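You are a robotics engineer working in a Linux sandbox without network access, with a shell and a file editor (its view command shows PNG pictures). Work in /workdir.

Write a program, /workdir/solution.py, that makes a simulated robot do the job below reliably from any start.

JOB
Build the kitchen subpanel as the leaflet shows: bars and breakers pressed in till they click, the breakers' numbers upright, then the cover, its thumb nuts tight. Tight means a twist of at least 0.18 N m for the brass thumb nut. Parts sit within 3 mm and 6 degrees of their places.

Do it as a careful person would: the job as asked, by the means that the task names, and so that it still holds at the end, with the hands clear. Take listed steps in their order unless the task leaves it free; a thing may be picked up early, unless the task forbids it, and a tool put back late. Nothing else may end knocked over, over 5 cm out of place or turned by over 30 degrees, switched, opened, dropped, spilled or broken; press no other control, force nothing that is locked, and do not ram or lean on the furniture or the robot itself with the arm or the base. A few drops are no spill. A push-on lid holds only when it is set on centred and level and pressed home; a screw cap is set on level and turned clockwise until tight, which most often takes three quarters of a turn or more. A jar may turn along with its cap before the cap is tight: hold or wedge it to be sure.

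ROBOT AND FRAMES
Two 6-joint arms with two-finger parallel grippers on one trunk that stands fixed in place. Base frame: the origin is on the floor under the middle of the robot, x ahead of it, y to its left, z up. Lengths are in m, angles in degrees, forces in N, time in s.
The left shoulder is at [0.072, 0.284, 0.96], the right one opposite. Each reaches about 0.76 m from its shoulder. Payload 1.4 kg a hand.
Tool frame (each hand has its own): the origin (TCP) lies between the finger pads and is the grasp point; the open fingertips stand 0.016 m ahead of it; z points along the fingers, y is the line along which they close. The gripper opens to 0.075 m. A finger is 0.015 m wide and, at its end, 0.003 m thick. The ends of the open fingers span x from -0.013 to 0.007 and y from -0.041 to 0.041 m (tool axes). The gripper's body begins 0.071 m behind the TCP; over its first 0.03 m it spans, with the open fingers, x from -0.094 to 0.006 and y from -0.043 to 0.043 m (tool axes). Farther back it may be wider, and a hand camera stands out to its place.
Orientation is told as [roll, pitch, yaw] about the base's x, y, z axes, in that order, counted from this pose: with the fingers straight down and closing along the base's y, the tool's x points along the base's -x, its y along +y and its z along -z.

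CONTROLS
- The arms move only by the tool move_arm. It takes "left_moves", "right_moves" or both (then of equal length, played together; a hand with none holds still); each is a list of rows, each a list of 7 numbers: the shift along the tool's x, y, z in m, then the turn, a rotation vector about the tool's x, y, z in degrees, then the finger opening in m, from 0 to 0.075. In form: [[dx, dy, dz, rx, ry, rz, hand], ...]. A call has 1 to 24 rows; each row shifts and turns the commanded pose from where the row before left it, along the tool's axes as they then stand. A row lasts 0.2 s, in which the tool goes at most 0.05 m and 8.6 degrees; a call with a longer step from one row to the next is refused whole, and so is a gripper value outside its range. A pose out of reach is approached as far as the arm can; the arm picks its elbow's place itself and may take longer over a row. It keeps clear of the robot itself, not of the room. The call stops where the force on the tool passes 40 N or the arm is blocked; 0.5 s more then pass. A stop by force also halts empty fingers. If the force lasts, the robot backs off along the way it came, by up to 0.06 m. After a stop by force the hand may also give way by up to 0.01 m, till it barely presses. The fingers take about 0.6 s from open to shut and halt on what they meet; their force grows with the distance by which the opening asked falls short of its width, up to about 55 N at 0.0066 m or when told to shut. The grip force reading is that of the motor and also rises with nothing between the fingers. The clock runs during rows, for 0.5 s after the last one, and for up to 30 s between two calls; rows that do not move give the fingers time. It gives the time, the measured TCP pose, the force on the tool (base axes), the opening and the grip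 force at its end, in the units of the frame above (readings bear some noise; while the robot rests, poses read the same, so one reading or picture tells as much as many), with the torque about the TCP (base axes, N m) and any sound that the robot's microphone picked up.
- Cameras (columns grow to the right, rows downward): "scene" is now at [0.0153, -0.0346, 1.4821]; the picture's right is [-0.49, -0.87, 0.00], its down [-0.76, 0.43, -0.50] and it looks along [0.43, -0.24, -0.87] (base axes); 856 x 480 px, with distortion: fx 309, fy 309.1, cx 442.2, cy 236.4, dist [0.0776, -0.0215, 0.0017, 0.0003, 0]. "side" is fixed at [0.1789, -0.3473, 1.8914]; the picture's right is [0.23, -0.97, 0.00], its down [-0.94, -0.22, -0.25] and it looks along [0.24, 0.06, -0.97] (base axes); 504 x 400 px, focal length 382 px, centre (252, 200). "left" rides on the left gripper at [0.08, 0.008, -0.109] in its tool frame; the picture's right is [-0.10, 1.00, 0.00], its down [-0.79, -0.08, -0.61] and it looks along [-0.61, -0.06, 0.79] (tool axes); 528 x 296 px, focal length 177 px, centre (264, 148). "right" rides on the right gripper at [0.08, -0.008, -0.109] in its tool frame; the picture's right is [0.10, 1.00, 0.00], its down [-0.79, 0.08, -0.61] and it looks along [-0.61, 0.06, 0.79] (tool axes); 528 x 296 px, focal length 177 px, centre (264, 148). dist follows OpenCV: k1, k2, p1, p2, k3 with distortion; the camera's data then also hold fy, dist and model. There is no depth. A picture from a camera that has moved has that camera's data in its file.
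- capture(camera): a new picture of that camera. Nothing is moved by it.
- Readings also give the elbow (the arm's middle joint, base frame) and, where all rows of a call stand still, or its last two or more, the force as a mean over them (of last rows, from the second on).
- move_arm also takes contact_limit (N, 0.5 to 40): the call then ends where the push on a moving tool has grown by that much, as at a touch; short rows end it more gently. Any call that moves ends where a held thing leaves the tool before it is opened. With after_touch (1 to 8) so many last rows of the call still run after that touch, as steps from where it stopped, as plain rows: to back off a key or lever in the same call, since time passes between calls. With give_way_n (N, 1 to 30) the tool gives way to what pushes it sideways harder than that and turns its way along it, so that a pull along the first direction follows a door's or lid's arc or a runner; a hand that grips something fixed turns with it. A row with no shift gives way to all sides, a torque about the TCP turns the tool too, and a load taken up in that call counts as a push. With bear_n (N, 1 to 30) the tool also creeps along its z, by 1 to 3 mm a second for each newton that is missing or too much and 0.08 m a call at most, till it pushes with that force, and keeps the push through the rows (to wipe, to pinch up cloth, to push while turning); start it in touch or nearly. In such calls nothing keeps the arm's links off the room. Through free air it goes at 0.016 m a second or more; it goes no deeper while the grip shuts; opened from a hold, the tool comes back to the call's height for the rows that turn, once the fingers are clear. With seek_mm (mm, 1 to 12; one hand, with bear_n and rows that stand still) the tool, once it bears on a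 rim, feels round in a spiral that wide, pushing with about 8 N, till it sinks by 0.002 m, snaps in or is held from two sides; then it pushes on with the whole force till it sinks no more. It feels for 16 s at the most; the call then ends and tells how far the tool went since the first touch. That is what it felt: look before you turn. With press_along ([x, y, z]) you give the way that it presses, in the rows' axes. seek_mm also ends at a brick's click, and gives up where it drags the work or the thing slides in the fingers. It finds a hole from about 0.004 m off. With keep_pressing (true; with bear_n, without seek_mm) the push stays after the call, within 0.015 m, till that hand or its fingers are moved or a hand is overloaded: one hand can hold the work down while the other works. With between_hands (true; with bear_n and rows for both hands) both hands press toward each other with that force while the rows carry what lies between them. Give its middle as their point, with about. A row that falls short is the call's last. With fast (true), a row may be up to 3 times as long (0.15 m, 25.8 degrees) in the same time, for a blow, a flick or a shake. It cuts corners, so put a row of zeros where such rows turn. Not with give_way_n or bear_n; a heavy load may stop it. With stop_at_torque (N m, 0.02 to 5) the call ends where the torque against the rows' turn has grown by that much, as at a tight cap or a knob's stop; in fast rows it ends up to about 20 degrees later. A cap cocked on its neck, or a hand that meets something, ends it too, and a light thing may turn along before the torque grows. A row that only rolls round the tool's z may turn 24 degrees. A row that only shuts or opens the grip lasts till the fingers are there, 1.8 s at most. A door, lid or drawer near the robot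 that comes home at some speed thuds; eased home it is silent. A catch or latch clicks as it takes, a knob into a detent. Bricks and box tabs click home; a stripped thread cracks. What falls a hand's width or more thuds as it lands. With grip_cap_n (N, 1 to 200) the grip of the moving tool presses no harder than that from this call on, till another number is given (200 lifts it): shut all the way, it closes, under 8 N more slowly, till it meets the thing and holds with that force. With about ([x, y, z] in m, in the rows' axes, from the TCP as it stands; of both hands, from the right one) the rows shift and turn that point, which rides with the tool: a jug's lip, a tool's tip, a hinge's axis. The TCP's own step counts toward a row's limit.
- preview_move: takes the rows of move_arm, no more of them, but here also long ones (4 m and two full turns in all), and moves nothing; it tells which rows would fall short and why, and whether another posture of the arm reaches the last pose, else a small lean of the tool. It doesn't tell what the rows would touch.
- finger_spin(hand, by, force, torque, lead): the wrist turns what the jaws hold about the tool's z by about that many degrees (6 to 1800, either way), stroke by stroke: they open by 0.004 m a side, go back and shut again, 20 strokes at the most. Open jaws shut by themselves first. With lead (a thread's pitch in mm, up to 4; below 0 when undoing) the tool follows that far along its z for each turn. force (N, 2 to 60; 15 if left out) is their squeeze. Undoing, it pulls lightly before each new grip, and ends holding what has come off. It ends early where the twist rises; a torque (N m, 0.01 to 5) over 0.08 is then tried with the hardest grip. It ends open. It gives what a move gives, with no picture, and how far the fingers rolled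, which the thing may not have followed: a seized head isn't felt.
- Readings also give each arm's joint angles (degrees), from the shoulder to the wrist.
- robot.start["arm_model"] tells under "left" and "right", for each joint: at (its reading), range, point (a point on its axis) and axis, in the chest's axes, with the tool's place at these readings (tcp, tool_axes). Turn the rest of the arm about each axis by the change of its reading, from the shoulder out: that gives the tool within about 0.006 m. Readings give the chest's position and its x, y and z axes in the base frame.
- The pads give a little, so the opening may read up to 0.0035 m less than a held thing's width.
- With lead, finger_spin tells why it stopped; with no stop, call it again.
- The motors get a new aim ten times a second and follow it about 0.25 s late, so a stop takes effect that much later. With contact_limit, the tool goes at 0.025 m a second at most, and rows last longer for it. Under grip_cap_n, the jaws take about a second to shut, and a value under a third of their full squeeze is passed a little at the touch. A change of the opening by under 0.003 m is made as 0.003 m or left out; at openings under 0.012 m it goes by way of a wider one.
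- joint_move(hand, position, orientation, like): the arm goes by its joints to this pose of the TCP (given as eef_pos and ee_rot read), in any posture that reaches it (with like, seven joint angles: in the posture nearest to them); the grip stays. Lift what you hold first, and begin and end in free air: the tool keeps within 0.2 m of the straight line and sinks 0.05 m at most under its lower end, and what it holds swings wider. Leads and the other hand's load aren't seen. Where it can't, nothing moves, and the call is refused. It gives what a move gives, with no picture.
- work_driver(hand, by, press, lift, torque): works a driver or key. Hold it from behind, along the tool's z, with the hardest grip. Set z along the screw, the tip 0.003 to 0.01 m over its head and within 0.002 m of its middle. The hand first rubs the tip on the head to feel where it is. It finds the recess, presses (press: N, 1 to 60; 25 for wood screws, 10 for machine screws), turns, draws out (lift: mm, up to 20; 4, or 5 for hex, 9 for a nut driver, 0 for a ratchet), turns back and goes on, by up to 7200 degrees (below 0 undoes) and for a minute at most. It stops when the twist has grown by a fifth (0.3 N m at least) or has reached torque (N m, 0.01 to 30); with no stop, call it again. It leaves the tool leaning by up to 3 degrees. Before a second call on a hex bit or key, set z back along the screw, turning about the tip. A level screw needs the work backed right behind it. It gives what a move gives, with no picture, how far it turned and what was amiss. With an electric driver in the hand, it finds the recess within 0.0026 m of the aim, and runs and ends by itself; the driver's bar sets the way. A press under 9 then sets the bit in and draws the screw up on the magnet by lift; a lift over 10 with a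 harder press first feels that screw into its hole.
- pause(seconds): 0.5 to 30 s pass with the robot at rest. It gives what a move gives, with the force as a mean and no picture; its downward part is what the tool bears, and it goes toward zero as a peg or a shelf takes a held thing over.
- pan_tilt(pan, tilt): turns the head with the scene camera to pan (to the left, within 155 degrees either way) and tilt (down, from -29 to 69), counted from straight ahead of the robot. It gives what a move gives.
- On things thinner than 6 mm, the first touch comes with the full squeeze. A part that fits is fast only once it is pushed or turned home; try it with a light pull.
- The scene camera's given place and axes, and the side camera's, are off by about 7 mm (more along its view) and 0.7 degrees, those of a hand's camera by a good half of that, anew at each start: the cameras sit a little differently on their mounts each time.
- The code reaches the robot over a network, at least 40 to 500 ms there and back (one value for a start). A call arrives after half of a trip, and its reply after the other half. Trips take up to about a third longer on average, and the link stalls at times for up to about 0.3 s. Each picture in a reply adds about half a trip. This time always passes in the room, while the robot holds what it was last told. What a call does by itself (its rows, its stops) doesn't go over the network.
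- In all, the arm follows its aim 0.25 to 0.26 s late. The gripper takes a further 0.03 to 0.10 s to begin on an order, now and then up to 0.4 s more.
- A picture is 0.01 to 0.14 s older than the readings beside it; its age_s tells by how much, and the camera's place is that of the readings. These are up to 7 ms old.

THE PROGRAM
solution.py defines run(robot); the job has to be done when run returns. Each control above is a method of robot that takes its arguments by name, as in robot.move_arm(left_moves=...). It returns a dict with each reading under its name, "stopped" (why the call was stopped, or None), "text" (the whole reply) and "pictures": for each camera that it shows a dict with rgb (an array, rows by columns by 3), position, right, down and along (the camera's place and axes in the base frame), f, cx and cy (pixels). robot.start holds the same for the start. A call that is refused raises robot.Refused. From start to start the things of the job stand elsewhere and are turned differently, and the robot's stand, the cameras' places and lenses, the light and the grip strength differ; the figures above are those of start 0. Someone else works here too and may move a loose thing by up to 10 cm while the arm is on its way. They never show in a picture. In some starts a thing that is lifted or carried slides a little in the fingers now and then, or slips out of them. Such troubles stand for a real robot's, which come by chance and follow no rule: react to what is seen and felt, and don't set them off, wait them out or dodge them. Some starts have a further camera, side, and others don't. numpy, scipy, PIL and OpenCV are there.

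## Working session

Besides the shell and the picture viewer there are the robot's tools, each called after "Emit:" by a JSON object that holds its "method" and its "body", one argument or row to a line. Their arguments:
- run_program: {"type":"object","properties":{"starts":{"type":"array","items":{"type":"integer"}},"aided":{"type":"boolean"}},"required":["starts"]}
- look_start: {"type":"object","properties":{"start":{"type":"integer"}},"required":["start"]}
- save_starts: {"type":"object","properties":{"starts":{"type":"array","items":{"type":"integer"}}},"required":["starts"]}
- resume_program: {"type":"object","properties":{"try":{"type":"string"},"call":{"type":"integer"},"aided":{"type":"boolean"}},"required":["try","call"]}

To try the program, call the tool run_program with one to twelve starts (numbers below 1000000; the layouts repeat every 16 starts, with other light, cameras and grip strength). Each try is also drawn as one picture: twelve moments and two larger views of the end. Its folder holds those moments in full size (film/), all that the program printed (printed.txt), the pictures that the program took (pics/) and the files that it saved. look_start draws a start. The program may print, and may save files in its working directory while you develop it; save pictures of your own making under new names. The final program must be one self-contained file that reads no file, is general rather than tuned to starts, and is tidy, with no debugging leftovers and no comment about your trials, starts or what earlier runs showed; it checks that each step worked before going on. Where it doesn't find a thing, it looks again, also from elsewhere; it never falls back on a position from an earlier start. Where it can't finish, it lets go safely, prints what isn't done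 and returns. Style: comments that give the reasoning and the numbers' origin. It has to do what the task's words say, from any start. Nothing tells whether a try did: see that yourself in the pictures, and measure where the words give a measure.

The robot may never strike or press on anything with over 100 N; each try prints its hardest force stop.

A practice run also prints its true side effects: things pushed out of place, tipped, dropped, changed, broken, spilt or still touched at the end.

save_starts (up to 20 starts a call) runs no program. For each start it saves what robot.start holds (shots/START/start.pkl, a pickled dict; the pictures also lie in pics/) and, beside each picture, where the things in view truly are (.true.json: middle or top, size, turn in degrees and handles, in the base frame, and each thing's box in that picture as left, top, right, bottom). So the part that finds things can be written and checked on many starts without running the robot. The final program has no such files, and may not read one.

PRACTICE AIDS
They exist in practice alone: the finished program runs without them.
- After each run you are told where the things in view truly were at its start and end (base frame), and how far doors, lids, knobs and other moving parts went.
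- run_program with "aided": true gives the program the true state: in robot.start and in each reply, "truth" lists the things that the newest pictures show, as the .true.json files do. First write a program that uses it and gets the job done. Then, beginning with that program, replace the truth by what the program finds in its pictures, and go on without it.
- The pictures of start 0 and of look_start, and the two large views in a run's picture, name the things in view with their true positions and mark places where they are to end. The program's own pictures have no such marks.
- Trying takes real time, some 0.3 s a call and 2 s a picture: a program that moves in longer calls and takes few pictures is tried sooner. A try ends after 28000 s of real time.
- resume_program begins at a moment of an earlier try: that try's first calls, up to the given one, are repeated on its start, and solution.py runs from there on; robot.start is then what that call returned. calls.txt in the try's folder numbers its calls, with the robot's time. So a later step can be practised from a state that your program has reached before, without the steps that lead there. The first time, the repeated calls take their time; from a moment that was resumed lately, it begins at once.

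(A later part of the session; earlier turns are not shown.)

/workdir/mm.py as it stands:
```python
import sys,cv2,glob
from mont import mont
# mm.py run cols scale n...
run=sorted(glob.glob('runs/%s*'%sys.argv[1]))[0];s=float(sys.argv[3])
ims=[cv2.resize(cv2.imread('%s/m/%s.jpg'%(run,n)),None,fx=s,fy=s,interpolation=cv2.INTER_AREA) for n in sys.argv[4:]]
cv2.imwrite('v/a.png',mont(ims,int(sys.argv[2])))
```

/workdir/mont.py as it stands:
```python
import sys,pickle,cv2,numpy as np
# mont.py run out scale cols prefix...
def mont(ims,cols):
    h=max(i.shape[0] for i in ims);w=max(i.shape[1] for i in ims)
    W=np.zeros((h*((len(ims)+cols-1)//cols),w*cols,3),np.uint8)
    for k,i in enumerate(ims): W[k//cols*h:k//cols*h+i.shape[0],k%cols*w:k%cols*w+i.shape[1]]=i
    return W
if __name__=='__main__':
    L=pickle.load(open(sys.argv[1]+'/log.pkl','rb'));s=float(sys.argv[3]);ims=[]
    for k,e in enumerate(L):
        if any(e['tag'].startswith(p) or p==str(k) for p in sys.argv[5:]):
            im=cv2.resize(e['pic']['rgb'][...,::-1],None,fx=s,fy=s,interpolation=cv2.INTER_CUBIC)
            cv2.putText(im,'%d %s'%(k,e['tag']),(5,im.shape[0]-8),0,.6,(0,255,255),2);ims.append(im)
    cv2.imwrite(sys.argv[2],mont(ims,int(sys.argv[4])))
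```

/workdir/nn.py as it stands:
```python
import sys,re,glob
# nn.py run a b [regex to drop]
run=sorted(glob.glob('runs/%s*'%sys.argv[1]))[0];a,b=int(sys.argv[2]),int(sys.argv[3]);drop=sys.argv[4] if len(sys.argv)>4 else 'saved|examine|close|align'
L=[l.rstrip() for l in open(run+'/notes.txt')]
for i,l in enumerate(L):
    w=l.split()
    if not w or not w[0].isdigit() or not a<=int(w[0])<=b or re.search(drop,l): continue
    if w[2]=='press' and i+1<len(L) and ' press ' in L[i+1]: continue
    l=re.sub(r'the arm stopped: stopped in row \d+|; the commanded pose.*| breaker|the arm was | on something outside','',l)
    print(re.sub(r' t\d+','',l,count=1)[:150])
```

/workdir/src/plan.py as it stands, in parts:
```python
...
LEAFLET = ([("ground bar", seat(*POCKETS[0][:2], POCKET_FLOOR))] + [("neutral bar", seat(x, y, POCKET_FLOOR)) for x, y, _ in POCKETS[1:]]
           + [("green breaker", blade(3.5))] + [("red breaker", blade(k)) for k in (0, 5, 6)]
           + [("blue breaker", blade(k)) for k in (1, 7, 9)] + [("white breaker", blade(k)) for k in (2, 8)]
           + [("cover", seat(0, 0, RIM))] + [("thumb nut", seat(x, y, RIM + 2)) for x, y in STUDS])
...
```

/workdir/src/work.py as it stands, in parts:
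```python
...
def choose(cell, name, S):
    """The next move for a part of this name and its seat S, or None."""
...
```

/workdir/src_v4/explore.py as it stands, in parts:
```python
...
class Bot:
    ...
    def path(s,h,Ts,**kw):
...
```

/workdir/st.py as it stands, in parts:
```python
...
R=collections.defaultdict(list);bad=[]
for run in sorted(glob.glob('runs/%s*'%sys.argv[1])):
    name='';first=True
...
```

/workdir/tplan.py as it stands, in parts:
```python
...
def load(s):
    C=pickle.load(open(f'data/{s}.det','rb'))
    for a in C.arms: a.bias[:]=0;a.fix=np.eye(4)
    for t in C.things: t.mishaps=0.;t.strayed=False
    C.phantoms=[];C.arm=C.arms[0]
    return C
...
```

```bash
cd /workdir; cp -r src src_v5; cat > mkheld2.py <<'E'
import sys,os,re,pickle,glob,io
os.environ['OPENBLAS_NUM_THREADS']='1'
sys.path[:0]=['/workdir/src_v5']
import work,search,devlog
from work import *
cv2.setNumThreads(1)
for m in (work,search,devlog): m.note=lambda *a,**k:None
class Out(Exception): pass
class Rep:
    def __init__(s,T,n): s.T=T;s.n=n
    def __getattr__(s,name):
        def call(**kw):
            e=s.T.get(s.n+1)
            if e is None or e['call']!=name: raise Out()
            s.n+=1
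            return dict(pictures={e['cam']:e['pic']}) if name=='capture' else e['r']
        return call
def tape(run):
    f=open(run+'/log.pk','rb');out={}
    while True:
        try: e=pickle.load(f);out[e['n']]=e
        except Exception: return out
old=work.refit_held
for run in sys.argv[1:]:
    T=tape(run);L=[l.split() for l in open(run+'/notes.txt') if l[0].isdigit()];failed=0;out=[]
    for i,w in enumerate(L):
        failed+='FAILED' in w
        if w[2]!='saved' or w[3]=='end': continue
        seg=[]
        for v in L[i+1:]:
            if v[2]=='saved': break
            seg.append(v[2])
        if 'watch' not in seg or 'gripped' not in seg: continue
        n=int(w[0]);C=pickle.load(open(f'{run}/c/{n}.cell','rb'))
        if C.held: continue
        C.robot=R=Rep(T,n)
        for a in C.arms: a.robot=R
        name,S=LEAFLET[failed+sum(t.home for t in C.things)];pics=[]
        def spy(cell,arm,cam):
            cell.robot=None
            for a in cell.arms: a.robot=None
            pics.append((pickle.dumps(cell),T[R.n]));cell.robot=R
            for a in cell.arms: a.robot=R
            if len(pics)>=6: raise Out()
            return old(cell,arm,cam)
        work.refit_held=spy
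        try: choose(C,name,C.box@S)()
        except (Out,Setback,TypeError): pass
        if pics: out.append(pics)
    pickle.dump(out,open('data/held_%s.pk'%run[-2:],'wb'));print(run,len(out),flush=True)
E
(nohup python mkheld2.py runs/038_start1[6789] > o1 2>&1 &); (nohup python mkheld2.py runs/038_start2[0123] > o2 2>&1 &); python nn.py 038_start17 0 420 'saved|examine|close|align|next thumb' | cut -c1-150
```

```text
38 missing []
38 next green inf inf
38 drag green 0.5 right [728 -99] [-13 7]
48 next ground bar 8.1 0.9
48 plan ground bar S[413 115]-lz20/70-E-rx30/61-U
62 gripped [-0.4 -0.7 1.3 -1.0 1.9 -0.1] w 23.6 of 23.0, open 29 [0 0 20]
63 carry to 0 0.0
65 watch [-3.6 -4.4 16.1 -0.9 0.3 -1.2] held 0.73 [1.0 -0.2 0.3 -0.2 0.8 0.2]  453 0.50 T[-1.2 1.2 2.1]
70 down [-1.8 1.0 -1.7 -0.5 -1.0 0.1] [-1.7 1.3 -2.5 -0.4 -1.0 -0.0] [-0.3 0.8 -1.7 -1.0 -1.7 0.3]
72 next ground bar 3.9 0.0
72 plan ground bar E[378 -194]-rx30/61-U
81 gripped [-0.3 0.8 1.9 -0.3 0.4 -0.2] w 13.3 of 14.0, open 34 [0 0 24]
82 carry to 7 1.4
84 watch [0.2 -4.8 9.9 -2.0 -0.0 -0.2] held 0.00 [0.0 0.0 0.0 0.0 0.0 -0.0]  11 0.66 T[0.4 -3.6 0.4]
86 watch [0.7 0.4 -0.3 -0.2 -0.2 0.1] held 0.00 [0.0 0.0 0.0 -0.0 0.0 -0.0]  0 0.00 T[0.2 -4.3 -0.4]
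90 down [0.7 3.2 3.9 1.0 -0.6 0.7] [-1.5 5.1 2.3 1.8 0.5 0.8] [-1.7 7.8 3.9 2.8 -0.1 1.5]
91 watch [-1.7 7.8 3.9 2.8 -0.1 1.5] held 0.00 [0.0 0.0 0.0 -0.0 -0.0 -0.0]  0 0.00 T[2.2 -5.2 0.5]
97 watch [1.2 0.2 6.6 0.4 -0.3 0.1] held 0.00 [-0.0 0.0 -0.0 -0.0 -0.0 0.0]  0 0.00 T[0.6 -4.0 -0.3]
99 watch [0.1 0.0 -0.4 0.7 -0.6 -0.1] held 0.00 [0.0 0.0 0.0 -0.0 0.0 0.0]  0 0.00 T[0.8 -3.8 -0.3]
104 down [2.0 2.2 5.9 1.4 -1.2 0.2] [0.8 1.9 2.6 1.2 -0.5 0.1] [0.2 3.1 4.8 1.7 -0.6 0.4]
105 watch [0.2 3.1 4.8 1.7 -0.6 0.4] held 0.00 [0.0 0.0 0.0 -0.0 0.0 -0.0]  0 0.00 T[0.4 -3.8 -0.5]
111 watch [2.2 0.1 5.1 -0.6 -0.6 -0.2] held 0.00 [0.0 0.0 -0.0 0.0 -0.0 0.0]  0 0.00 T[0.7 -4.1 -0.7]
116 watch [2.1 0.4 6.0 -0.7 -0.7 -0.0] held 0.00 [0.0 0.0 0.0 0.0 0.0 -0.0]  0 0.00 T[-0.2 -4.4 -0.6]
121 watch [-0.3 -0.1 1.5 -0.7 -0.0 -0.3] held 0.00 [0.0 -0.0 0.0 -0.0 0.0 0.0]  0 0.00 T[0.1 -3.9 -1.2]
126 down [1.2 1.8 4.0 -0.0 -0.2 -0.4] [0.1 3.3 2.5 0.5 0.7 -0.5] [0.2 5.6 4.3 1.3 0.4 -0.1]
127 watch [0.2 5.6 4.3 1.3 0.4 -0.1] held 0.00 [0.0 0.0 -0.0 0.0 0.0 -0.0]  0 0.00 T[0.3 -4.3 -0.0]
128 SETBACK ground bar the bar doesn't find its pocket
130 carry to 0 0.0
132 watch [19.9 10.7 25.3 0.5 -6.5 -0.1] held 0.66 [4.5 -0.1 -3.3 0.1 -4.9 0.0] slid 1009 0.60 T[-1.0 2.5 3.6]
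137 down [-1.4 -3.5 -0.8 -0.1 0.4 0.2] [-1.5 -1.7 -4.2 0.3 0.5 0.1] [-1.6 -2.0 -3.8 0.3 0.6 0.1]
139 next ground bar 3.9 0.0
139 plan ground bar E[376 -196]-rx30/61-U
147 gripped [0.7 1.7 3.0 -0.5 0.5 -0.3] w 13.6 of 14.0, open 34 [0 0 24]
148 carry to 6 1.4
150 watch [-0.8 -2.5 13.2 -1.2 -0.2 -0.4] held 0.00 [0.0 0.0 0.0 -0.0 0.0 0.0]  0 0.00 T[1.4 -3.8 -0.9]
155 watch [-2.5 -0.1 -3.1 -0.2 0.2 0.0] held 0.00 [0.0 0.0 0.0 0.0 0.0 0.0]  0 0.00 T[1.3 -3.9 -1.6]
159 watch [-0.3 0.2 -2.3 -0.0 -0.1 -0.1] held 0.00 [0.0 0.0 0.0 -0.0 -0.0 0.0]  0 0.00 T[1.1 -4.1 -1.4]
163 down [2.8 3.0 5.4 0.9 -1.2 0.2] [1.5 3.9 4.0 1.3 -0.2 0.0] [1.1 4.7 6.0 1.6 -0.1 0.1]
164 watch [1.1 4.7 6.0 1.6 -0.1 0.1] held 0.00 [0.0 0.0 0.0 -0.0 0.0 -0.0]  0 0.00 T[1.4 -4.4 -1.7]
170 watch [-0.0 -0.9 0.0 -0.0 0.0 -0.4] held 0.00 [0.0 0.0 0.0 0.0 0.0 -0.0]  0 0.00 T[0.8 -4.1 -2.7]
174 down [2.4 -0.5 7.6 0.2 -0.9 -0.5] [2.3 -0.5 6.2 0.1 -0.6 -0.6] [3.0 0.1 7.9 0.4 -0.9 -0.5]
175 watch [3.0 0.1 7.9 0.4 -0.9 -0.5] held 0.00 [0.0 0.0 0.0 -0.0 0.0 -0.0]  0 0.00 T[0.7 -4.1 -1.6]
178 watch [0.6 -0.3 1.3 -0.0 -0.6 0.2] held 0.00 [-0.0 -0.0 -0.0 -0.0 -0.0 0.0]  0 0.00 T[1.3 -4.6 -1.9]
182 down [4.7 1.8 7.1 0.5 -1.7 0.5] [4.4 1.8 3.9 0.3 -1.3 0.8] [5.2 2.4 6.2 0.5 -1.5 0.8]
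183 watch [5.2 2.4 6.2 0.5 -1.5 0.8] held 0.00 [-0.0 0.0 -0.0 -0.0 0.0 0.0]  0 0.00 T[0.6 -3.2 -1.9]
184 SETBACK ground bar the bar doesn't find its pocket
186 carry to 0 0.0
188 watch [19.6 14.1 33.0 4.7 -6.1 0.1] held 0.46 [0.2 0.0 0.1 0.0 -0.2 0.0]  1056 0.64 T[-0.5 -0.4 -0.9]
192 down [2.7 1.4 0.1 0.5 -0.7 -0.1] [2.8 1.6 -0.4 0.5 -0.7 -0.1] [2.7 1.4 0.3 0.5 -0.7 -0.1]
194 next ground bar 5.4 0.0
194 plan ground bar E[380 -187]-rx30/61-U
201 gripped [0.0 0.6 2.0 -0.2 0.1 0.0] w 13.3 of 14.0, open 34 [0 0 24]
202 carry to 6 1.4
204 watch [1.2 -2.9 13.1 -1.1 -0.6 -0.2] held 0.00 [0.0 0.0 0.0 0.0 0.0 0.0]  0 0.00 T[0.5 -4.3 -1.8]
207 watch [0.3 0.1 0.0 0.3 -0.1 -0.1] held 0.00 [0.0 0.0 0.0 0.0 0.0 -0.0]  0 0.00 T[0.6 -4.0 -0.7]
211 down [2.7 2.5 5.7 1.1 -1.0 0.1] [1.1 3.6 3.6 1.6 -0.5 0.2] [1.2 4.8 5.8 2.0 -0.8 0.4]
212 watch [1.2 4.8 5.8 2.0 -0.8 0.4] held 0.00 [0.0 0.0 0.0 -0.0 0.0 0.0]  0 0.00 T[1.5 -4.4 -1.4]
218 watch [1.2 -0.4 1.3 0.6 0.1 -1.1] held 0.00 [-0.0 0.0 -0.0 -0.0 0.0 0.0]  0 0.00 T[-0.4 -4.4 -3.0]
222 down [3.9 -0.3 7.3 0.6 -0.3 -1.4] [3.6 -0.9 5.8 0.3 -0.2 -1.4] [4.1 0.4 8.0 0.8 -0.6 -1.2]
223 watch [4.1 0.4 8.0 0.8 -0.6 -1.2] held 0.00 [0.0 -0.0 0.0 0.0 -0.0 -0.0]  0 0.00 T[1.6 -5.3 -0.7]
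227 watch [0.7 -0.1 3.0 0.0 -0.2 -0.1] held 0.00 [0.0 0.0 0.0 0.0 0.0 -0.0]  0 0.00 T[0.2 -3.8 -1.7]
231 down [2.2 2.9 5.5 0.8 -0.5 0.1] [1.4 3.0 3.9 0.8 0.6 -0.2] [0.9 3.7 5.9 1.1 0.8 -0.1]
232 watch [0.9 3.7 5.9 1.1 0.8 -0.1] held 0.00 [0.0 0.0 0.0 0.0 -0.0 -0.0]  0 0.00 T[0.4 -3.5 -1.7]
233 SETBACK ground bar the bar doesn't find its pocket
235 carry to 0 0.0
237 watch [19.5 15.6 30.8 4.6 -6.2 0.1] held 0.58 [0.8 0.0 0.4 0.1 -0.7 0.0]  1065 0.66 T[-0.2 -0.2 0.2]
241 down [0.3 -2.4 0.1 0.1 -0.5 -0.3] [0.3 -2.2 -0.2 0.1 -0.4 -0.3] [0.6 -2.3 0.3 0.1 -0.4 -0.1]
243 next ground bar 5.4 0.0
243 plan ground bar E[383 -188]-rx30/61-U
250 gripped [1.2 0.6 2.0 -0.3 0.3 -0.2] w 13.3 of 14.0, open 34 [0 0 24]
251 carry to 7 1.3
253 watch [-0.1 -2.4 13.1 -1.4 -0.4 -0.4] held 0.00 [0.0 0.0 0.0 -0.0 0.0 -0.0]  0 0.00 T[0.8 -2.9 -1.7]
256 watch [0.5 0.0 0.1 0.1 -0.2 -0.4] held 0.00 [0.0 0.0 0.0 0.0 -0.0 0.0]  0 0.00 T[0.4 -2.9 -1.8]
260 down [2.0 2.3 6.1 0.8 -0.9 0.1] [-0.2 4.4 4.3 1.8 -0.3 0.4] [-0.7 4.7 6.6 2.3 -0.5 0.7]
261 watch [-0.7 4.7 6.6 2.3 -0.5 0.7] held 0.00 [0.0 -0.0 -0.0 -0.0 -0.0 0.0]  0 0.00 T[1.2 -4.2 -2.3]
265 watch [0.4 -0.5 1.0 0.3 -0.6 0.2] held 0.00 [0.0 0.0 0.0 -0.0 0.0 0.0]  0 0.00 T[0.6 -2.4 -2.6]
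270 down [2.8 1.9 6.0 0.7 -1.1 0.4] [2.0 2.2 4.6 0.8 -0.1 0.1] [0.4 2.6 7.8 1.0 0.5 0.2]
271 watch [0.4 2.6 7.8 1.0 0.5 0.2] held 0.00 [0.0 0.0 0.0 -0.0 -0.0 0.0]  0 0.00 T[1.0 -2.4 -2.5]
277 watch [-0.1 -0.4 2.4 -0.1 0.2 -0.2] held 0.00 [0.0 0.0 0.0 -0.0 -0.0 0.0]  0 0.00 T[-0.1 -2.5 -3.1]
282 down [2.3 1.4 6.0 0.2 -0.4 0.2] [1.6 2.7 4.5 0.6 0.4 0.2] [1.4 3.6 6.2 0.9 0.4 0.4]
283 watch [1.4 3.6 6.2 0.9 0.4 0.4] held 0.00 [-0.0 0.0 -0.0 0.0 -0.0 -0.0]  0 0.00 T[0.1 -2.4 -2.0]
284 SETBACK ground bar the bar doesn't find its pocket
286 carry to 0 0.0
288 watch [19.1 14.2 29.1 5.0 -6.4 0.4] held 0.57 [0.1 0.0 0.0 0.0 -0.1 -0.0]  1014 0.66 T[0.0 -0.7 -1.1]
293 down [2.4 1.1 1.3 0.2 -0.6 -0.1] [2.5 1.3 0.7 0.1 -0.5 -0.1] [2.5 1.2 1.2 0.1 -0.4 -0.0]
295 next ground bar 6.5 0.0
295 plan ground bar E[387 -187]-lx60/36-U
304 gripped [-3.5 1.1 1.2 -0.4 0.0 0.0] w 13.6 of 14.0, open 34 [0 0 40]
305 carry to 12 5.4
308 watch [-2.9 7.0 38.2 7.3 -1.8 3.9] held 0.98 [-2.4 -0.1 16.0 0.0 8.8 -0.1] slid 1262 0.63 T[4.4 -2.4 -8.3]
308 SETBACK ground bar the grasp doesn't suit the place
310 carry to 0 0.0
313 watch [4.7 -6.7 27.5 -2.1 -1.9 -0.1] held 0.61 [-0.3 -0.1 -0.2 -0.1 0.3 -0.1]  49 0.53 T[-0.6 -4.0 -7.0]
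318 down [2.4 -5.7 8.1 -1.4 -1.4 -0.8] [2.5 -6.5 7.4 -1.4 -1.2 -1.0] [2.7 -7.1 9.1 -1.6 -1.3 -1.0]
320 next ground bar 5.3 0.1
320 plan ground bar E[394 -205]-lx60/36-U
327 gripped [-1.6 0.7 0.9 -0.4 -0.2 0.0] w 13.6 of 14.0, open 34 [0 0 40]
328 carry to 11 4.0
331 watch [5.9 -2.3 23.1 -1.9 -2.0 -0.0] held 0.69 [0.3 0.2 0.1 -0.1 -1.5 0.3]  1321 0.65 T[-1.2 5.0 2.8]
336 watch [-0.8 -0.7 -0.6 -1.2 -0.2 -0.1] held 0.68 [0.2 0.1 0.1 -0.1 -1.0 0.3]  1225 0.63 T[-1.3 4.7 2.5]
340 down [0.5 -0.9 2.8 -1.4 -0.4 -0.1] [-0.1 -0.2 1.8 -1.2 -0.3 -0.0] [0.5 -0.9 3.2 -1.4 -0.4 -0.1]
341 watch [0.8 -1.5 3.2 -2.0 -0.5 -0.2] held 0.68 [0.3 0.2 0.2 -0.1 -1.5 0.3]  1178 0.60 T[-1.3 5.2 2.7]
343 fingertip cost 8.4
347 seated [1.2 3.1 3.9 4.0 -3.2 1.3] 0.68 right lean 40 T[-0.6 0.7 -0.3]
354 press 11.3 [0.15 0.08 -1.00] [0.4 2.3 -2.6] [0.1 -0.2 14.6] None [0.1 5.5 2.1 6.1 0.1 -0.0]
355 blocked
356 NOT FAST ground bar
364 strayed ground bar [-2264 3463 3194] [2366 2527 2764] ['[-96 -137 0 0 0 127]', '[34 5 12 5 -15 0]', '[44 3 8 -106 -8 145]']
364 next ground bar inf inf
364 NO MOVE ground bar 1
382 strayed ground bar [-159 1757 1182] [407 1671 1621] ['[22 472 50 82 -43 -43]', '[45 -2 14 7 -99 -7]', '[47 -22 26 -140 -22 60]']
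382 next ground bar inf inf
382 NO MOVE ground bar 1
399 strayed ground bar [156 2453] [655 2475] ['[1 470 0 0 0 74]', '[44 3 26 -133 -1 120]']
399 next ground bar inf inf
399 NO MOVE ground bar 1
416 strayed ground bar [-150 2193] [359 1671] ['[28 473 50 85 -35 -35]', '[32 5 7 5 -11 -1]']
416 0 ground bar FAILED
416 next neutral bar 4.2 0.1
416 plan neutral bar S[347 81]-ly70/20-U-lx20/20-U
```

```bash
cd /workdir; cat > ev.py <<'E'
import sys,re,glob
# ev.py RUNPREFIX [a b]: compact stream of events
a,b=(int(sys.argv[2]),int(sys.argv[3])) if len(sys.argv)>3 else (0,99999)
for run in sorted(glob.glob('runs/%s*'%sys.argv[1])):
    out=[];L=[l.rstrip() for l in open(run+'/notes.txt')];downs=0
    for i,l in enumerate(L):
        w=l.split()
        if len(w)<3 or not w[0].isdigit():
            out.append(('',l[-80:]));continue
        if not a<=int(w[0])<=b: continue
        k=w[2];s=None
        if k=='plan': s='%s%s'%(w[3][:2].upper(),re.sub(r'\[.*\]','',' '.join(w[4:]).split(' ',1)[1] if w[3]!='cover' else ' '.join(w[4:])).replace('-',''))
        elif k=='press' and not (i+1<len(L) and ' press ' in L[i+1]): s='P%.0f%s'%(float(w[3]),'*' if 'snap' in l else '')
        elif k=='SETBACK': s='!'+' '.join(w[4 if w[3]=='cover' else 5:])[:32].replace('the ','')
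        elif k=='NOT': s='NOTFAST'
        elif k=='NO': s='NOMOVE'
        elif k in('drag','replan','blocked','strayed','end','turned','cover'): s=k+(' '.join(w[3:5]) if k=='turned' else '')
        elif 'FAILED' in l: s='FAILED'
        elif k=='watch' and 'slid' in l: s='s'
        elif k=='down': s='d'
        if s: out.append((w[0],s))
    t=[];prev=None;c=0
    for n,s in out+[('',None)]:
        if s==prev: c+=1;continue
        if prev: t.append(('' if len(prev)<3 or prev[0]=='P' else pn+':')+prev+('x%d'%c if c>1 else ''))
        prev,pn,c=s,n,1
    print(run[5:],' '.join(t),'\n')
E
python ev.py 038_start18; python ev.py 038_start19;  python ev.py 038_start20; python ev.py 038_start21; cat o1 o2
```

```text
038_start18 39:GRUrx40/41U dx2 P15 90:blocked 91:NOTFAST 98:strayed P16 112:blocked 113:NOTFAST 120:strayed 120:GRUrx59/30Erx40/51U 123:replan 123:NOMOVE 140:strayed 140:NOMOVE 157:strayed 157:NOMOVE 174:strayed 174:FAILED 174:NEUlx20/20U sx2 d sx3 d s d 247:!bar doesn't find its pocket 249:!grasp doesn't suit placex29 305:FAILED 310:NEUrx28/30U 319:NEUrx13/50U 328:NEUrx15/50U 337:NEErx19/50U 346:NEErx25/60U 355:NEUlx30/30Urx10/10U 364:!no clear way for arm d 375:NEElx37/40U 384:strayed 384:drag 395:NEUly20/20Urx10/10U 404:strayed 404:NEUrx21/20U 414:strayedx4 465:NESlz0/0Slz30/60Elx50/40U d 483:NESlz30/60Elx50/40U d 500:NEElx50/40U dx2 P21* 562:GRSrz30/60Ery30/60U d 581:GREry30/60U d P17* 624:RESlx60/30Uly30/30U 627:replan 627:RESlx50/40Uly30/30U d 647:REUly30/30U d s d P14* 701:RESrz50/40Ely40/50U 705:replan 705:dragx3 730:RESrz50/40Ely40/50U d 747:REEly40/50U 752:replan 752:REEly50/40Ury40/40U d 772:REUry40/40U d P26* 814:RESrz50/40Ery50/40Ury30/30U 817:replan 817:drag 828:RESrz50/40Ery50/40Ury30/30U d 848:REEry50/40Ury30/30U s d 864:REUry30/30U d P18* 898:BLSrx50/40Uly30/30U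 d 918:BLUly30/30U d P25* 960:BLSrx30/60Ury30/30U 964:replan 964:BLSrx30/60Ury30/30U s d 982:BLUry30/30U d P22* 1031:BLSrz10/10Srx50/40Ury30/30U d 1048:BLSrx50/40Ury30/30U d 1065:BLUry30/30U dx3 s 1111:!breaker doesn't find its pla s d 1122:BLUry60/60U dx2 P23* 1184:WHSrx30/60Uly40/40U d 1201:WHUly40/40U s d P27 1269:blocked 1270:NOTFAST 1277:strayedx2 1277:WHSrx50/40Ury50/50U 1281:replan 1281:WHSrx50/40Ury50/50U d 1297:WHUry50/50U 1373:!breaker doesn't get between  d 1383:WHUry50/50U 1439:!breaker doesn't get between  d 1449:WHUlx44/60Uly40/40U d 1470:WHUly40/40U 1482:!fingers missed 1484:WHUly60/60U 1495:!fingers missed 1497:WHUly30/30U d P28 1556:blocked 1557:NOTFAST 1565:strayed 1565:WHUly30/30U 1620:!breaker doesn't get between  d 1630:WHUry50/50U 1694:!breaker doesn't get between  d 1705:WHUly60/60U 1756:!breaker doesn't get between  d 1766:WHUly30/30U 1802:!breaker doesn't get between  d 1813:WHUry60/60U 1879:!breaker doesn't get between  d 1890:WHUrx10/10Uly30/30U d 1908:WHUly30/30U 1949:!breaker doesn't get between  d 1960:WHUly30/30U 1996:!breaker doesn't get between  d 2008:WHUly30/30U 2068:!breaker doesn't get between  d 2079:WHUly30/30U 2129:!breaker doesn't get between  d 2140:WHUly50/50U 2188:!breaker doesn't get between  d 2198:WHUly60/60U s 2255:!breaker doesn't get between  d 2266:WHUly30/30U 2302:!breaker doesn't get between  d 2312:WHUly30/30U 2372:!breaker doesn't get between  d 2382:WHUly50/50U 2423:!breaker doesn't get between  d 2435:WHUly60/60U 2483:!breaker doesn't get between  d 2494:WHUly30/30U 2537:!breaker doesn't get between  d 2548:WHUly30/30U 2590:!breaker doesn't get between  2590:FAILED d 2603:end 

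038_start19 41:drag 52:strayed 52:GRSrz20/70Erx60/36U d 70:GRErx60/34U s dx2 112:NOTFAST 120:strayedx2 139:GRSlz1/0Srz30/60Erx60/34U 149:strayed 149:NOMOVE 168:strayedx2 187:GRUlx27/50Urx20/25U 197:strayed 197:GRSlz35/10Srz30/60Erx60/34U 206:strayed 206:NOMOVE 225:strayedx2 244:NOMOVE 263:strayed 263:FAILED 263:NESlz30/60Elx40/50U d 282:NEElx40/50U s 294:!grasp doesn't suit place s d 306:NEElx40/50U s 317:!grasp doesn't suit place s d 330:NEUrx10/11U d P24* 366:NEUlz53/30Erx50/40U 380:strayedx3 418:NOMOVE 437:strayedx2 456:NOMOVE 475:strayed 475:NOMOVE 494:strayedx2 513:FAILED 513:GRSrz50/50Srx50/40Ury30/30U d 534:GRSrx50/40Ury30/30U d 553:GRUry30/30U d P14* 586:REUry50/50U dx3 P19 655:blocked 656:RESrz40/50Ery40/50U 660:replan 660:RESrz20/70Ery40/50U 673:!fingers missed 675:RESrx0/0Srx50/40Ury30/30U 678:replan 678:RESrz70/20Ery50/40U 689:!stopped in row 9 (right hand): t 691:RESrz40/50Ery40/50U 694:replan 694:RESrx10/10Srx50/40Ury30/30U d 712:RESrx50/40Ury30/30U d 735:REUry30/30U d P23* 784:drag 798:RESrx50/40Ury30/30U d 815:REUry30/30U d P14* 847:BLSrx0/0Srx50/40Ury40/40U 850:replan 850:BLSrz0/0Srx50/40Ury40/40U 861:!fingers missed 863:BLSrx0/0Srx50/40Ury40/40U 866:replan 866:BLSrz0/0Srx50/40Ury40/40U 877:!fingers missed 879:BLSrx0/0Srx50/40Ury40/40U 887:!stopped in row 2 (right hand): t 889:BLSrz0/0Srx50/40Ury40/40U 900:!fingers missed 902:BLSrz10/10Srx50/40Ury40/40U 906:replan 906:BLSrx0/0Srx50/40Ury40/40U 916:!fingers missed 918:BLSrz10/10Srx50/40Ury40/40U 921:replan 921:BLSrz10/10Srx50/40Ury40/40U 933:!fingers missed 935:BLSrz10/10Srx50/40Ury40/40U d 953:BLSrx50/40Ury40/40U d 976:BLUry40/40U d P17* 1022:BLSrx20/20Srx50/40Ury30/30U 1025:replan 1025:BLSrx20/20Srx40/50Ury30/30U d 1042:BLSrx40/50Ury30/30U d 1059:BLUry30/30U 1068:!stopped in row 4 (right hand): t 1076:strayed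 1076:BLUry60/60U d P19* 1112:drag 1123:BLSrz10/10Srx50/40Ury20/20U d 1140:BLSrx50/40Ury20/20U 1150:!stopped in row 5 (right hand): t 1158:strayed 1158:BLUry20/20U dx3 1201:!breaker doesn't find its pla d 1212:BLUry60/60U 1215:replan 1215:BLUry0/0Ury60/60U s d 1234:BLUry60/60U 1238:replan 1238:BLUry20/20U s d P19* 1282:WHSrx50/40Ury40/40U d 1298:WHUry40/40U s dx2 P22 1376:blocked 1377:NOTFAST 1384:strayed 1384:WHSrz20/70Ery50/40U 1387:replan 1387:WHSrx30/60Ury40/40U d 1405:WHUry40/40U 1448:!breaker doesn't get between  d 1458:WHUry40/40U 1511:!breaker doesn't get between  d 1522:WHUry30/30U 1585:!breaker doesn't get between  d 1595:WHUrx31/30Ury40/40U d 1612:WHUry40/40U s dx2 P21* 1694:WHUry30/30U d P10* 1739:end 

038_start20 40:drag 51:GRSrz30/60Erx40/50U d 70:GRErx40/50U sx3 d s d P12 133:blocked 134:NOTFAST 142:strayed 142:GRUrx48/41U 145:replan 145:NOMOVE 162:strayed 162:NOMOVE 179:strayed 179:GRSlx49/0Urx50/50U 189:strayed 189:NOMOVE 208:strayedx2 227:FAILED 227:NEUrx20/20U d s d s d 287:!bar doesn't find its pocket d 298:NEUrx20/20U dx2 P15* 343:NESrz50/40Elx50/40U 356:!no clear way for arm sx2 362:!no clear way for armx29 418:FAILED 423:GRSrz50/40Ely40/50U 437:!no clear way for armx2 d 452:GRSrx40/50Ury30/30U 455:replan 455:GRSrx50/40Ury30/30U d 478:GRUry30/30U dx3 549:!breaker doesn't find its pla d 559:GRUly60/60U dx3 635:!breaker doesn't find its pla d 646:GRUry30/30U dx3 704:!breaker doesn't find its pla d 714:GRUly60/60U dx3 780:!breaker doesn't find its pla d 790:GRUry30/30U dx3 849:!breaker doesn't find its pla 851:!no clear way for armx21 891:FAILED 901:end 

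038_start21 36:GRUlx40/41U d P11* 72:NEUlx10/10U dx3 142:!bar doesn't find its pocket d 154:NEUlx10/10U d P26* 198:NESly40/40Slz30/60Elx50/40U d 215:NESlz30/60Elx50/40U d 233:NEElx50/40U 236:replan 236:NEElx50/40Urx20/20U d 260:NEUrx20/20U d P16* 305:GRSrx50/40Uly30/30U d 324:GRUly30/30U d P22* 364:REUry0/0Uly30/30U d 382:REUly30/30U d P19* 422:RESrx50/40Ury40/40U 426:replan 426:RESrx50/40Ury40/40U d 443:REUry40/40U d P17* 490:WHSrz50/50S sx2 d 509:BLSrz50/50S 518:strayedx2 536:BLSrz50/50S 544:!no clear way for arm d 554:BLSrz50/50S 567:!no clear way for arm d 578:BLSrz50/50S 586:!no clear way for arm d 596:drag 599:BLSrz50/50S 607:!no clear way for arm d 619:BLSrz50/50S 622:replan 622:drag 634:BLSrz50/50S d 653:drag 661:!stopped in row 8 (right hand): t 663:dragx2 676:strayed 676:NOMOVE 695:strayed 695:NOMOVE 713:strayed 713:NOMOVE 731:strayed 731:FAILED 731:BLSrz40/50Ely40/50U 735:replan 735:BLSrz20/70Ely30/60U 745:!stopped in row 5 (right hand): t 753:strayed 753:BLSrx50/40Uly40/40U 756:replan 756:BLSrx50/40Uly20/20U s d 775:BLUly20/20U d P23* 817:BLSrz50/40Ery30/60U 821:replan 821:BLSrxnan/0Srx50/40Ury30/30U d 838:BLSrx50/40Ury30/30U d 855:BLUry30/30U dx2 P22* 911:BLSrx50/40Ury30/30U 914:replan 914:BLSrx50/40Ury30/30U d 931:BLUry30/30U dx3 972:!breaker doesn't find its pla d 983:BLUry60/60U 986:replan 986:BLUry0/0Ury60/60U d 1002:BLUry60/60U 1006:replan 1006:BLUry20/20U dx2 P14* 1060:WHSrz40/50Ery40/50U d 1080:WHEry40/50U dx2 P26 1164:blocked 1165:NOTFAST 1171:strayed 1171:WHSrz50/40Ery40/50U d 1190:WHEry40/50U 1247:!breaker doesn't get between  d 1258:WHEry40/50U 1321:!breaker doesn't get between  d 1332:WHEry40/50U 1392:!breaker doesn't get between  d 1402:WHSlx28/30Uly40/40U 1413:strayed 1413:WHEry30/60U 1479:!breaker doesn't get between  d 1489:WHEry70/20Uly30/30U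 d 1507:WHUly30/30U 1558:!breaker doesn't get between  d 1568:WHUly30/30U 1622:!breaker doesn't get between  d 1633:WHUly30/30U 1677:!breaker doesn't get between  d 1688:WHUly60/60U 1696:!fingers lost their hold 1697:!stopped in row 1 (left hand): th 1699:NOMOVE 1717:strayedx2 1717:WHUly40/40U 1766:!breaker doesn't get between  d 1778:WHUly30/30U 1825:!breaker doesn't get between  d 1836:WHUly60/60U 1876:!breaker doesn't get between  d 1887:WHUly30/30U 1932:!breaker doesn't get between  d 1942:WHUly60/60U 1979:!breaker doesn't get between  d 1990:WHUly30/30U 2042:!breaker doesn't get between  d 2054:WHUly60/60U 2096:!breaker doesn't get between  d 2108:WHUly30/30U 2120:!grasp doesn't suit place d 2133:WHUly60/60U 2182:!breaker doesn't get between  d 2192:WHUly30/30U 2234:!breaker doesn't get between  d 2245:WHUly60/60U 2283:!breaker doesn't get between  d 2294:WHUlx8/10Uly30/30U 2298:replan 2298:WHUlx36/30Uly30/30U d 2316:WHUly30/30U d 2360:FAILED 2360:WHUlx40/40Ury30/30U s d 2377:WHUry30/30U 2381:replan 2381:WHUry30/30U 2393:!fingers missed 2395:WHUry60/60U 2398:replan 2398:WHUly0/0Ury60/60U 2410:!fingers missed 2412:WHUlx0/0Uly60/60U 2415:replan 2415:WHUry60/60U 2426:!fingers missed 2428:WHUry30/30U 2438:!fingers missed 2440:WHUly60/60U d P28* 2497:end 

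examine ground bar [1.15 1.15 1.16 0.89] [2363] [0.67 0.67 0.86 0.53] 1 [0 -1 -1 0 0 180]
examine ground bar [1.02 0.57 0.92 0.92] [725] [0.82 0.53 0.68 0.67] 0 [0 0 -2 0 2 -0]
examine neutral bar [-0.64] [2146] [0.91] 0 [-1 -2 0 0 0 0]
examine ground bar [1.01 1.02 1.02 0.94] [2140] [0.69 0.69 0.69 0.68] 0 [0 1 1 -0 0 0]
examine ground bar [1.07 1.04 1.02 0.29] [430] [0.73 0.74 0.70 0.38] 0 [3 0 1 0 -0 -0]
examine neutral bar [1.15 1.15 1.16 1.15] [826] [0.88 0.88 0.88 0.88] 2 [2 -1 0 -0 -0 -180]
examine neutral bar [1.25 1.25 1.25 0.46] [1197] [0.76 0.75 0.76 0.48] 2 [-2 8 0 0 0 178]
examine neutral bar [0.29 0.13 0.01 0.30] [900] [0.85 0.22 0.24 0.85] 3 [0 -2 -1 0 -0 0]
examine green breaker [0.96] [4576] [0.79] 0 [1 0 -0 -0 0 -0]
examine green breaker [0.99 0.76 0.99 0.76 0.99 0.76 0.76 0.98] [5216] [0.91 0.70 0.91 0.70 0.91 0.71 0.71 0.91] 4 [2 0 -0 0 0 -0]
examine green breaker [0.63 0.58] [6958] [0.86 0.79] 0 [2 0 0 0 0 -0]
examine green breaker [0.98 0.75 0.98 0.75 0.75 0.98 0.75 0.98] [5658] [0.91 0.71 0.91 0.72 0.71 0.91 0.71 0.91] 2 [-2 2 -0 0 0 1]
examine green breaker [0.67 0.61] [6596] [0.86 0.66] 0 [2 0 0 0 0 0]
examine green breaker [0.98 0.75 0.98 0.75 0.98 0.75 0.75 0.98] [5374] [0.92 0.73 0.92 0.73 0.92 0.73 0.73 0.92] 2 [-1 2 0 0 0 1]
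runs/038_start20 10
examine ground bar [0.82 0.83 0.05 -0.41] [815] [0.47 0.47 0.37 0.34] 0 [0 -3 0 0 0 1]
examine neutral bar [1.43 1.43 0.78 0.82] [1139] [0.83 0.83 0.60 0.60] 1 [0 -1 0 0 0 180]
examine neutral bar [1.39 1.39 0.77 0.77] [1074] [0.86 0.86 0.59 0.65] 1 [-0 3 0 0 0 0]
examine neutral bar [0.17 0.17 0.17 0.16] [2222] [0.77 0.77 0.77 0.77] 2 [0 -1 0 0 0 -0]
examine neutral bar [1.55 1.55 1.55 0.95] [1626] [0.71 0.72 0.72 0.63] 2 [0 1 -5 0 0 -0]
examine neutral bar [0.31] [1274] [0.57] 0 [-0 0 3 0 0 -0]
```

```bash
cd /workdir; python nn.py 038_start18 1201 1375 'saved|examine|close|align|next' | cut -c1-130 | awk 'NR<=34'; python nn.py 038_start19 1298 1380 'saved|examine|close|align|next' | cut -c1-130
```

```text
1201 plan white U[366 -208]-ly40/40-U
1210 gripped [-1.0 -0.6 0.5 0.3 -0.3 -0.1] w 23.8 of 24.6, open 45 [0 0 16]
1211 carry to 0 0.0
1213 watch [16.3 -14.7 69.8 -5.9 -10.2 0.9] held 0.47 [-0.7 -0.1 4.4 -0.4 4.3 1.1] slid 1286 0.79 T[-2.1 -1.1 -1.3]
1218 watch [-1.8 -0.2 -1.9 -0.1 1.0 0.9] held 0.63 [-0.4 -0.2 -0.2 -0.2 -1.1 0.1]  1708 0.85 T[-1.2 -0.8 -0.9]
1220 watch [0.5 -0.2 -1.2 0.2 0.4 0.4] held 0.59 [-0.3 -0.1 -0.1 -0.1 -0.8 0.1]  1681 0.83 T[-1.0 -0.7 -0.6]
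1222 edge down [2.5 -0.9 4.3 -0.1 -0.1 0.4]
1225 watch [2.9 -0.6 1.0 0.2 -1.6 -0.4] held 0.58 [0.1 -0.1 0.2 0.0 0.6 -0.0]  1671 0.83 T[-2.2 -0.2 -1.8]
1227 watch [-1.7 0.0 -0.2 -0.0 0.1 0.2] held 0.60 [-0.3 -0.1 -0.1 -0.1 -0.7 0.1]  1710 0.84 T[-1.7 -0.0 -1.6]
1229 watch [2.7 -0.4 1.3 0.3 -2.0 -0.5] held 0.55 [0.3 -0.0 0.2 0.1 1.0 -0.1]  1682 0.84 T[-2.8 -0.3 -2.1]
1232 edge down [3.3 -1.2 1.7 0.1 -2.1 -0.4]
1233 edge across [1.8 -1.6 2.7 -0.2 -0.5 -0.0]
1234 between [-2.5 -1.9 -5.1 -0.2 0.6 -0.1]
1237 watch [-4.0 2.2 4.0 1.7 2.6 -0.8] held 0.61 [-0.2 -0.1 0.1 0.0 -0.3 -0.1]  2079 0.77 T[-1.7 -0.5 -1.2]
1242 watch [0.1 1.7 -2.2 1.0 1.6 0.6] held 0.62 [0.0 -0.2 0.1 -0.1 0.3 -0.2]  1985 0.74 T[-2.3 -0.4 -1.0]
1247 watch [1.6 1.6 -2.7 0.8 1.5 -0.2] held 0.59 [0.1 -0.1 0.2 -0.1 0.5 -0.2]  2013 0.77 T[-2.8 -0.3 -1.5]
1252 down [2.9 0.2 0.4 0.3 1.2 0.2] [2.5 0.2 -0.8 0.3 1.3 0.3] [2.8 -0.0 -0.3 0.3 1.3 0.3]
1253 watch [2.5 -0.1 -0.4 0.3 1.4 0.3] held 0.55 [0.0 -0.1 0.2 0.0 0.4 -0.2]  1999 0.75 T[-2.3 -0.1 -1.8]
1255 fingertip cost 5.3
1258 seated [1.1 0.0 0.5 0.1 -0.7 0.4] 0.81 left lean 24 T[-0.7 -0.5 1.3]
1268 press 27.4 [0.00 -0.00 -1.00] [-3.7 0.7 -11.6] [-2.6 1.0 26.0] None [0.0 10.1 6.0 7.1 -0.1 0.1]
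1269 blocked
1270 NOT FAST white
1277 strayed white [3153 1629] [3253 1733] ['[1 81 14 16 -0 1]', '[35 82 12 -28 -33 118]']
1277 strayed neutral bar [47 14] [55 93] ['[-1 58 48 9 92 -32]', '[-1 -32 45 16 24 -7]']
1277 plan white S[482 -256]-rx50/40-U-ry50/50-U
1281 replan [-0.4 0.0 -3.8 -0.1 0.0 -180.0] inf
1281 plan white S[486 -257]-rx50/40-U-ry50/50-U
1288 gripped [-0.5 0.9 0.8 -0.2 0.1 -0.1] w 39.5 of 40.0, open 60 [-18 5 15]
1289 carry to 0 0.0
1291 watch [16.3 -8.4 29.1 -2.0 -3.8 -0.3] held 0.80 [0.2 0.0 0.1 -0.2 0.0 0.1]  25 0.53 T[2.5 1.3 1.9]
1295 down [-4.1 1.0 -0.2 0.5 0.5 0.3] [-4.5 1.1 -1.1 0.5 0.5 0.3] [-4.0 1.5 -0.4 0.6 0.2 0.3]
1297 plan white U[502 -326]-ry50/50-U
1304 gripped [-1.7 0.5 0.2 0.0 -0.2 0.3] w 23.8 of 24.6, open 45 [0 0 16]
1298 plan white U[351 -310]-ry40/40-U
1307 gripped [0.8 1.0 -0.1 -0.2 -0.0 -0.0] w 24.1 of 24.6, open 45 [0 0 16]
1308 carry to 0 0.1
1310 watch [11.6 4.8 54.1 1.8 -4.8 0.4] held 0.35 [-0.2 0.0 -0.0 0.1 0.4 -0.0]  1447 0.68 T[0.8 8.0 0.9]
1313 watch [-0.9 -0.7 -1.0 0.2 0.5 -0.5] held 0.43 [-0.4 0.0 -0.1 0.0 0.1 0.0]  1532 0.74 T[0.9 8.1 1.4]
1315 edge down [-0.7 -0.3 0.3 0.4 0.3 -0.6]
1316 edge across [2.2 -1.0 1.2 -0.3 -0.2 0.0]
1317 between [0.5 -2.0 -2.2 -0.4 0.3 -0.2]
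1322 watch [-7.3 -1.1 -2.0 -0.1 4.1 -0.1] held 0.42 [-2.9 0.4 2.0 0.2 -3.2 0.1] slid 1834 0.55 T[6.3 8.3 1.9]
1327 watch [1.2 -1.3 -0.1 -0.8 2.4 1.3] held 0.37 [-0.0 0.0 -0.1 0.0 -0.3 0.1]  1744 0.55 T[5.7 8.1 2.0]
1332 watch [1.5 -0.7 -0.7 -0.3 2.4 0.4] held 0.41 [-0.0 0.0 -0.1 -0.1 -0.3 0.3]  1759 0.55 T[6.4 8.8 1.5]
1336 down [2.7 0.2 -0.1 -0.0 2.2 0.0] [2.4 -0.0 -0.4 -0.1 2.3 0.0] [2.9 -0.0 0.1 -0.0 2.2 -0.1]
1337 watch [2.6 0.7 0.1 0.1 2.2 -0.0] held 0.36 [0.0 0.0 -0.1 -0.1 -0.2 0.2]  1664 0.54 T[5.5 8.0 1.7]
1342 watch [0.3 -1.1 2.5 0.4 2.5 -0.6] held 0.38 [-0.0 0.0 -0.2 -0.0 -0.2 0.1]  1776 0.57 T[5.5 8.6 2.3]
1347 watch [3.1 -1.1 4.0 0.1 1.5 0.2] held 0.39 [0.2 0.0 -0.1 -0.1 0.4 0.5]  1739 0.58 T[5.3 8.4 1.8]
1352 watch [1.0 -1.3 3.7 0.3 2.7 0.1] held 0.40 [-0.1 0.0 -0.1 -0.1 -0.4 0.7]  1759 0.57 T[5.7 8.7 2.1]
1357 down [0.2 -0.7 -0.2 0.2 3.3 0.5] [-0.2 -0.5 -0.5 0.2 3.4 0.5] [0.1 -0.2 0.3 0.2 3.3 0.5]
1358 watch [-0.8 1.2 0.2 0.8 3.8 0.4] held 0.40 [-0.4 0.0 -0.2 0.1 -1.0 0.1]  1714 0.56 T[7.0 8.0 1.7]
1360 fingertip cost 5.8
1363 seated [-1.6 -0.2 1.0 -0.3 3.8 1.0] 0.37 right lean 28 T[8.7 7.7 3.9]
1375 press 22.3 [0.00 0.00 -1.00] [-2.2 -0.4 -1.9] [-3.9 -1.5 24.0] None [-0.0 9.6 5.3 7.5 -0.2 -0.1]
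1376 blocked
1377 NOT FAST white
```

```bash
cd /workdir; python mm.py 038_start18 2 0.7 1258 1277 1313 1318 2>/dev/null || ls runs/038_start18/m | awk -F. '$1>1250 && $1<1330' | sort -n | tr '\n' ' '; ls runs/038_start18/m | awk -F. '$1>1250 && $1<1330' | sort -n | tr '\n' ' '; ls runs/038_start19/m | awk -F. '$1>1300 && $1<1390' | sort -n | tr '\n' ' '; python nn.py 038_start18 1304 1340 | cut -c1-130;  grep ' press ' runs/038_start18/notes.txt | awk '$1>1255 && $1<1270'
```

```text
1253.jpg 1258.jpg 1277.jpg 1281.jpg 1284.jpg 1291.jpg 1300.jpg 1307.jpg 1311.jpg 1314.jpg 1323.jpg 1328.jpg 1253.jpg 1258.jpg 1277.jpg 1281.jpg 1284.jpg 1291.jpg 1300.jpg 1307.jpg 1311.jpg 1314.jpg 1323.jpg 1328.jpg 1301.jpg 1310.jpg 1313.jpg 1322.jpg 1327.jpg 1332.jpg 1337.jpg 1342.jpg 1347.jpg 1352.jpg 1358.jpg 1363.jpg 1384.jpg 1387.jpg 1304 gripped [-1.7 0.5 0.2 0.0 -0.2 0.3] w 23.8 of 24.6, open 45 [0 0 16]
1305 carry to 0 0.0
1307 watch [11.1 14.3 59.8 3.2 -4.5 0.8] held 0.44 [-0.3 -0.1 -0.1 -0.2 -0.2 0.3]  834 0.64 T[-2.7 -0.7 0.2]
1311 watch [0.6 -2.4 -3.4 -0.1 -0.0 0.1] held 0.47 [-0.2 -0.2 0.1 -0.3 0.1 0.4]  1035 0.69 T[-3.1 0.1 0.7]
1314 watch [-1.2 -1.1 -3.5 0.7 0.9 0.0] held 0.49 [-0.5 -0.1 -0.0 -0.2 -0.6 0.3]  1038 0.69 T[-1.7 -0.7 0.9]
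1317 edge down [5.9 7.1 11.0 2.6 -0.7 -0.1]
1323 watch [-0.3 1.5 3.3 0.1 -1.0 0.0] held 0.49 [-0.3 -0.1 -0.0 -0.2 -0.4 0.3]  1022 0.70 T[-2.6 -0.7 1.1]
1328 watch [0.8 0.6 3.7 -0.1 -1.7 -0.3] held 0.47 [-0.2 -0.2 0.1 -0.3 0.2 0.4]  1018 0.68 T[-2.2 0.1 0.6]
1333 watch [-1.3 -1.2 2.2 -0.3 -1.2 -0.8] held 0.44 [-0.1 -0.2 0.1 -0.4 0.3 0.3]  1059 0.69 T[-2.3 -0.2 0.1]
1336 edge down [4.8 3.0 11.7 0.2 -2.9 -0.8]
1262 t1980 press 4.1 [0.00 -0.00 -1.00] [3.4 -1.8 0.4] [-3.4 1.8 4.7] None [0.0 2.2 1.5 1.1 0.1 -0.1]
1263 t1982 press 9.6 [0.00 -0.00 -1.00] [3.3 -1.7 -0.9] [-1.7 0.6 10.3] None [0.0 4.3 2.3 3.2 -0.0 -0.1]
1264 t1985 press 13.7 [0.00 -0.00 -1.00] [2.6 -1.2 -2.0] [-1.3 0.7 14.2] None [0.0 5.5 3.8 3.9 -0.1 -0.1]
1265 t1988 press 17.8 [0.00 -0.00 -1.00] [1.5 -0.6 -3.4] [-2.4 1.3 18.8] None [0.0 7.0 4.6 4.9 -0.2 0.0]
1266 t1991 press 21.9 [0.00 -0.00 -1.00] [-0.9 0.1 -6.0] [-0.8 0.0 22.3] None [0.1 8.5 5.0 6.1 -0.2 -0.0]
1267 t1994 press 24.7 [0.00 -0.00 -1.00] [-1.6 0.5 -6.7] [-3.1 1.2 24.6] None [0.1 9.3 6.0 6.1 -0.2 -0.0]
1268 t1997 press 27.4 [0.00 -0.00 -1.00] [-3.7 0.7 -11.6] [-2.6 1.0 26.0] None [0.0 10.1 6.0 7.1 -0.1 0.1]
```

```bash
cd /workdir; python - <<'E'
import cv2
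from mont import mont
ims=[cv2.resize(cv2.imread('runs/038_start%s/m/%s.jpg'%a),None,fx=.75,fy=.75,interpolation=cv2.INTER_AREA) for a in ((18,1258),(18,1277),(19,1313),(19,1363))]
cv2.imwrite('v/a.png',mont(ims,2))
E
```

```text
(no output)
```

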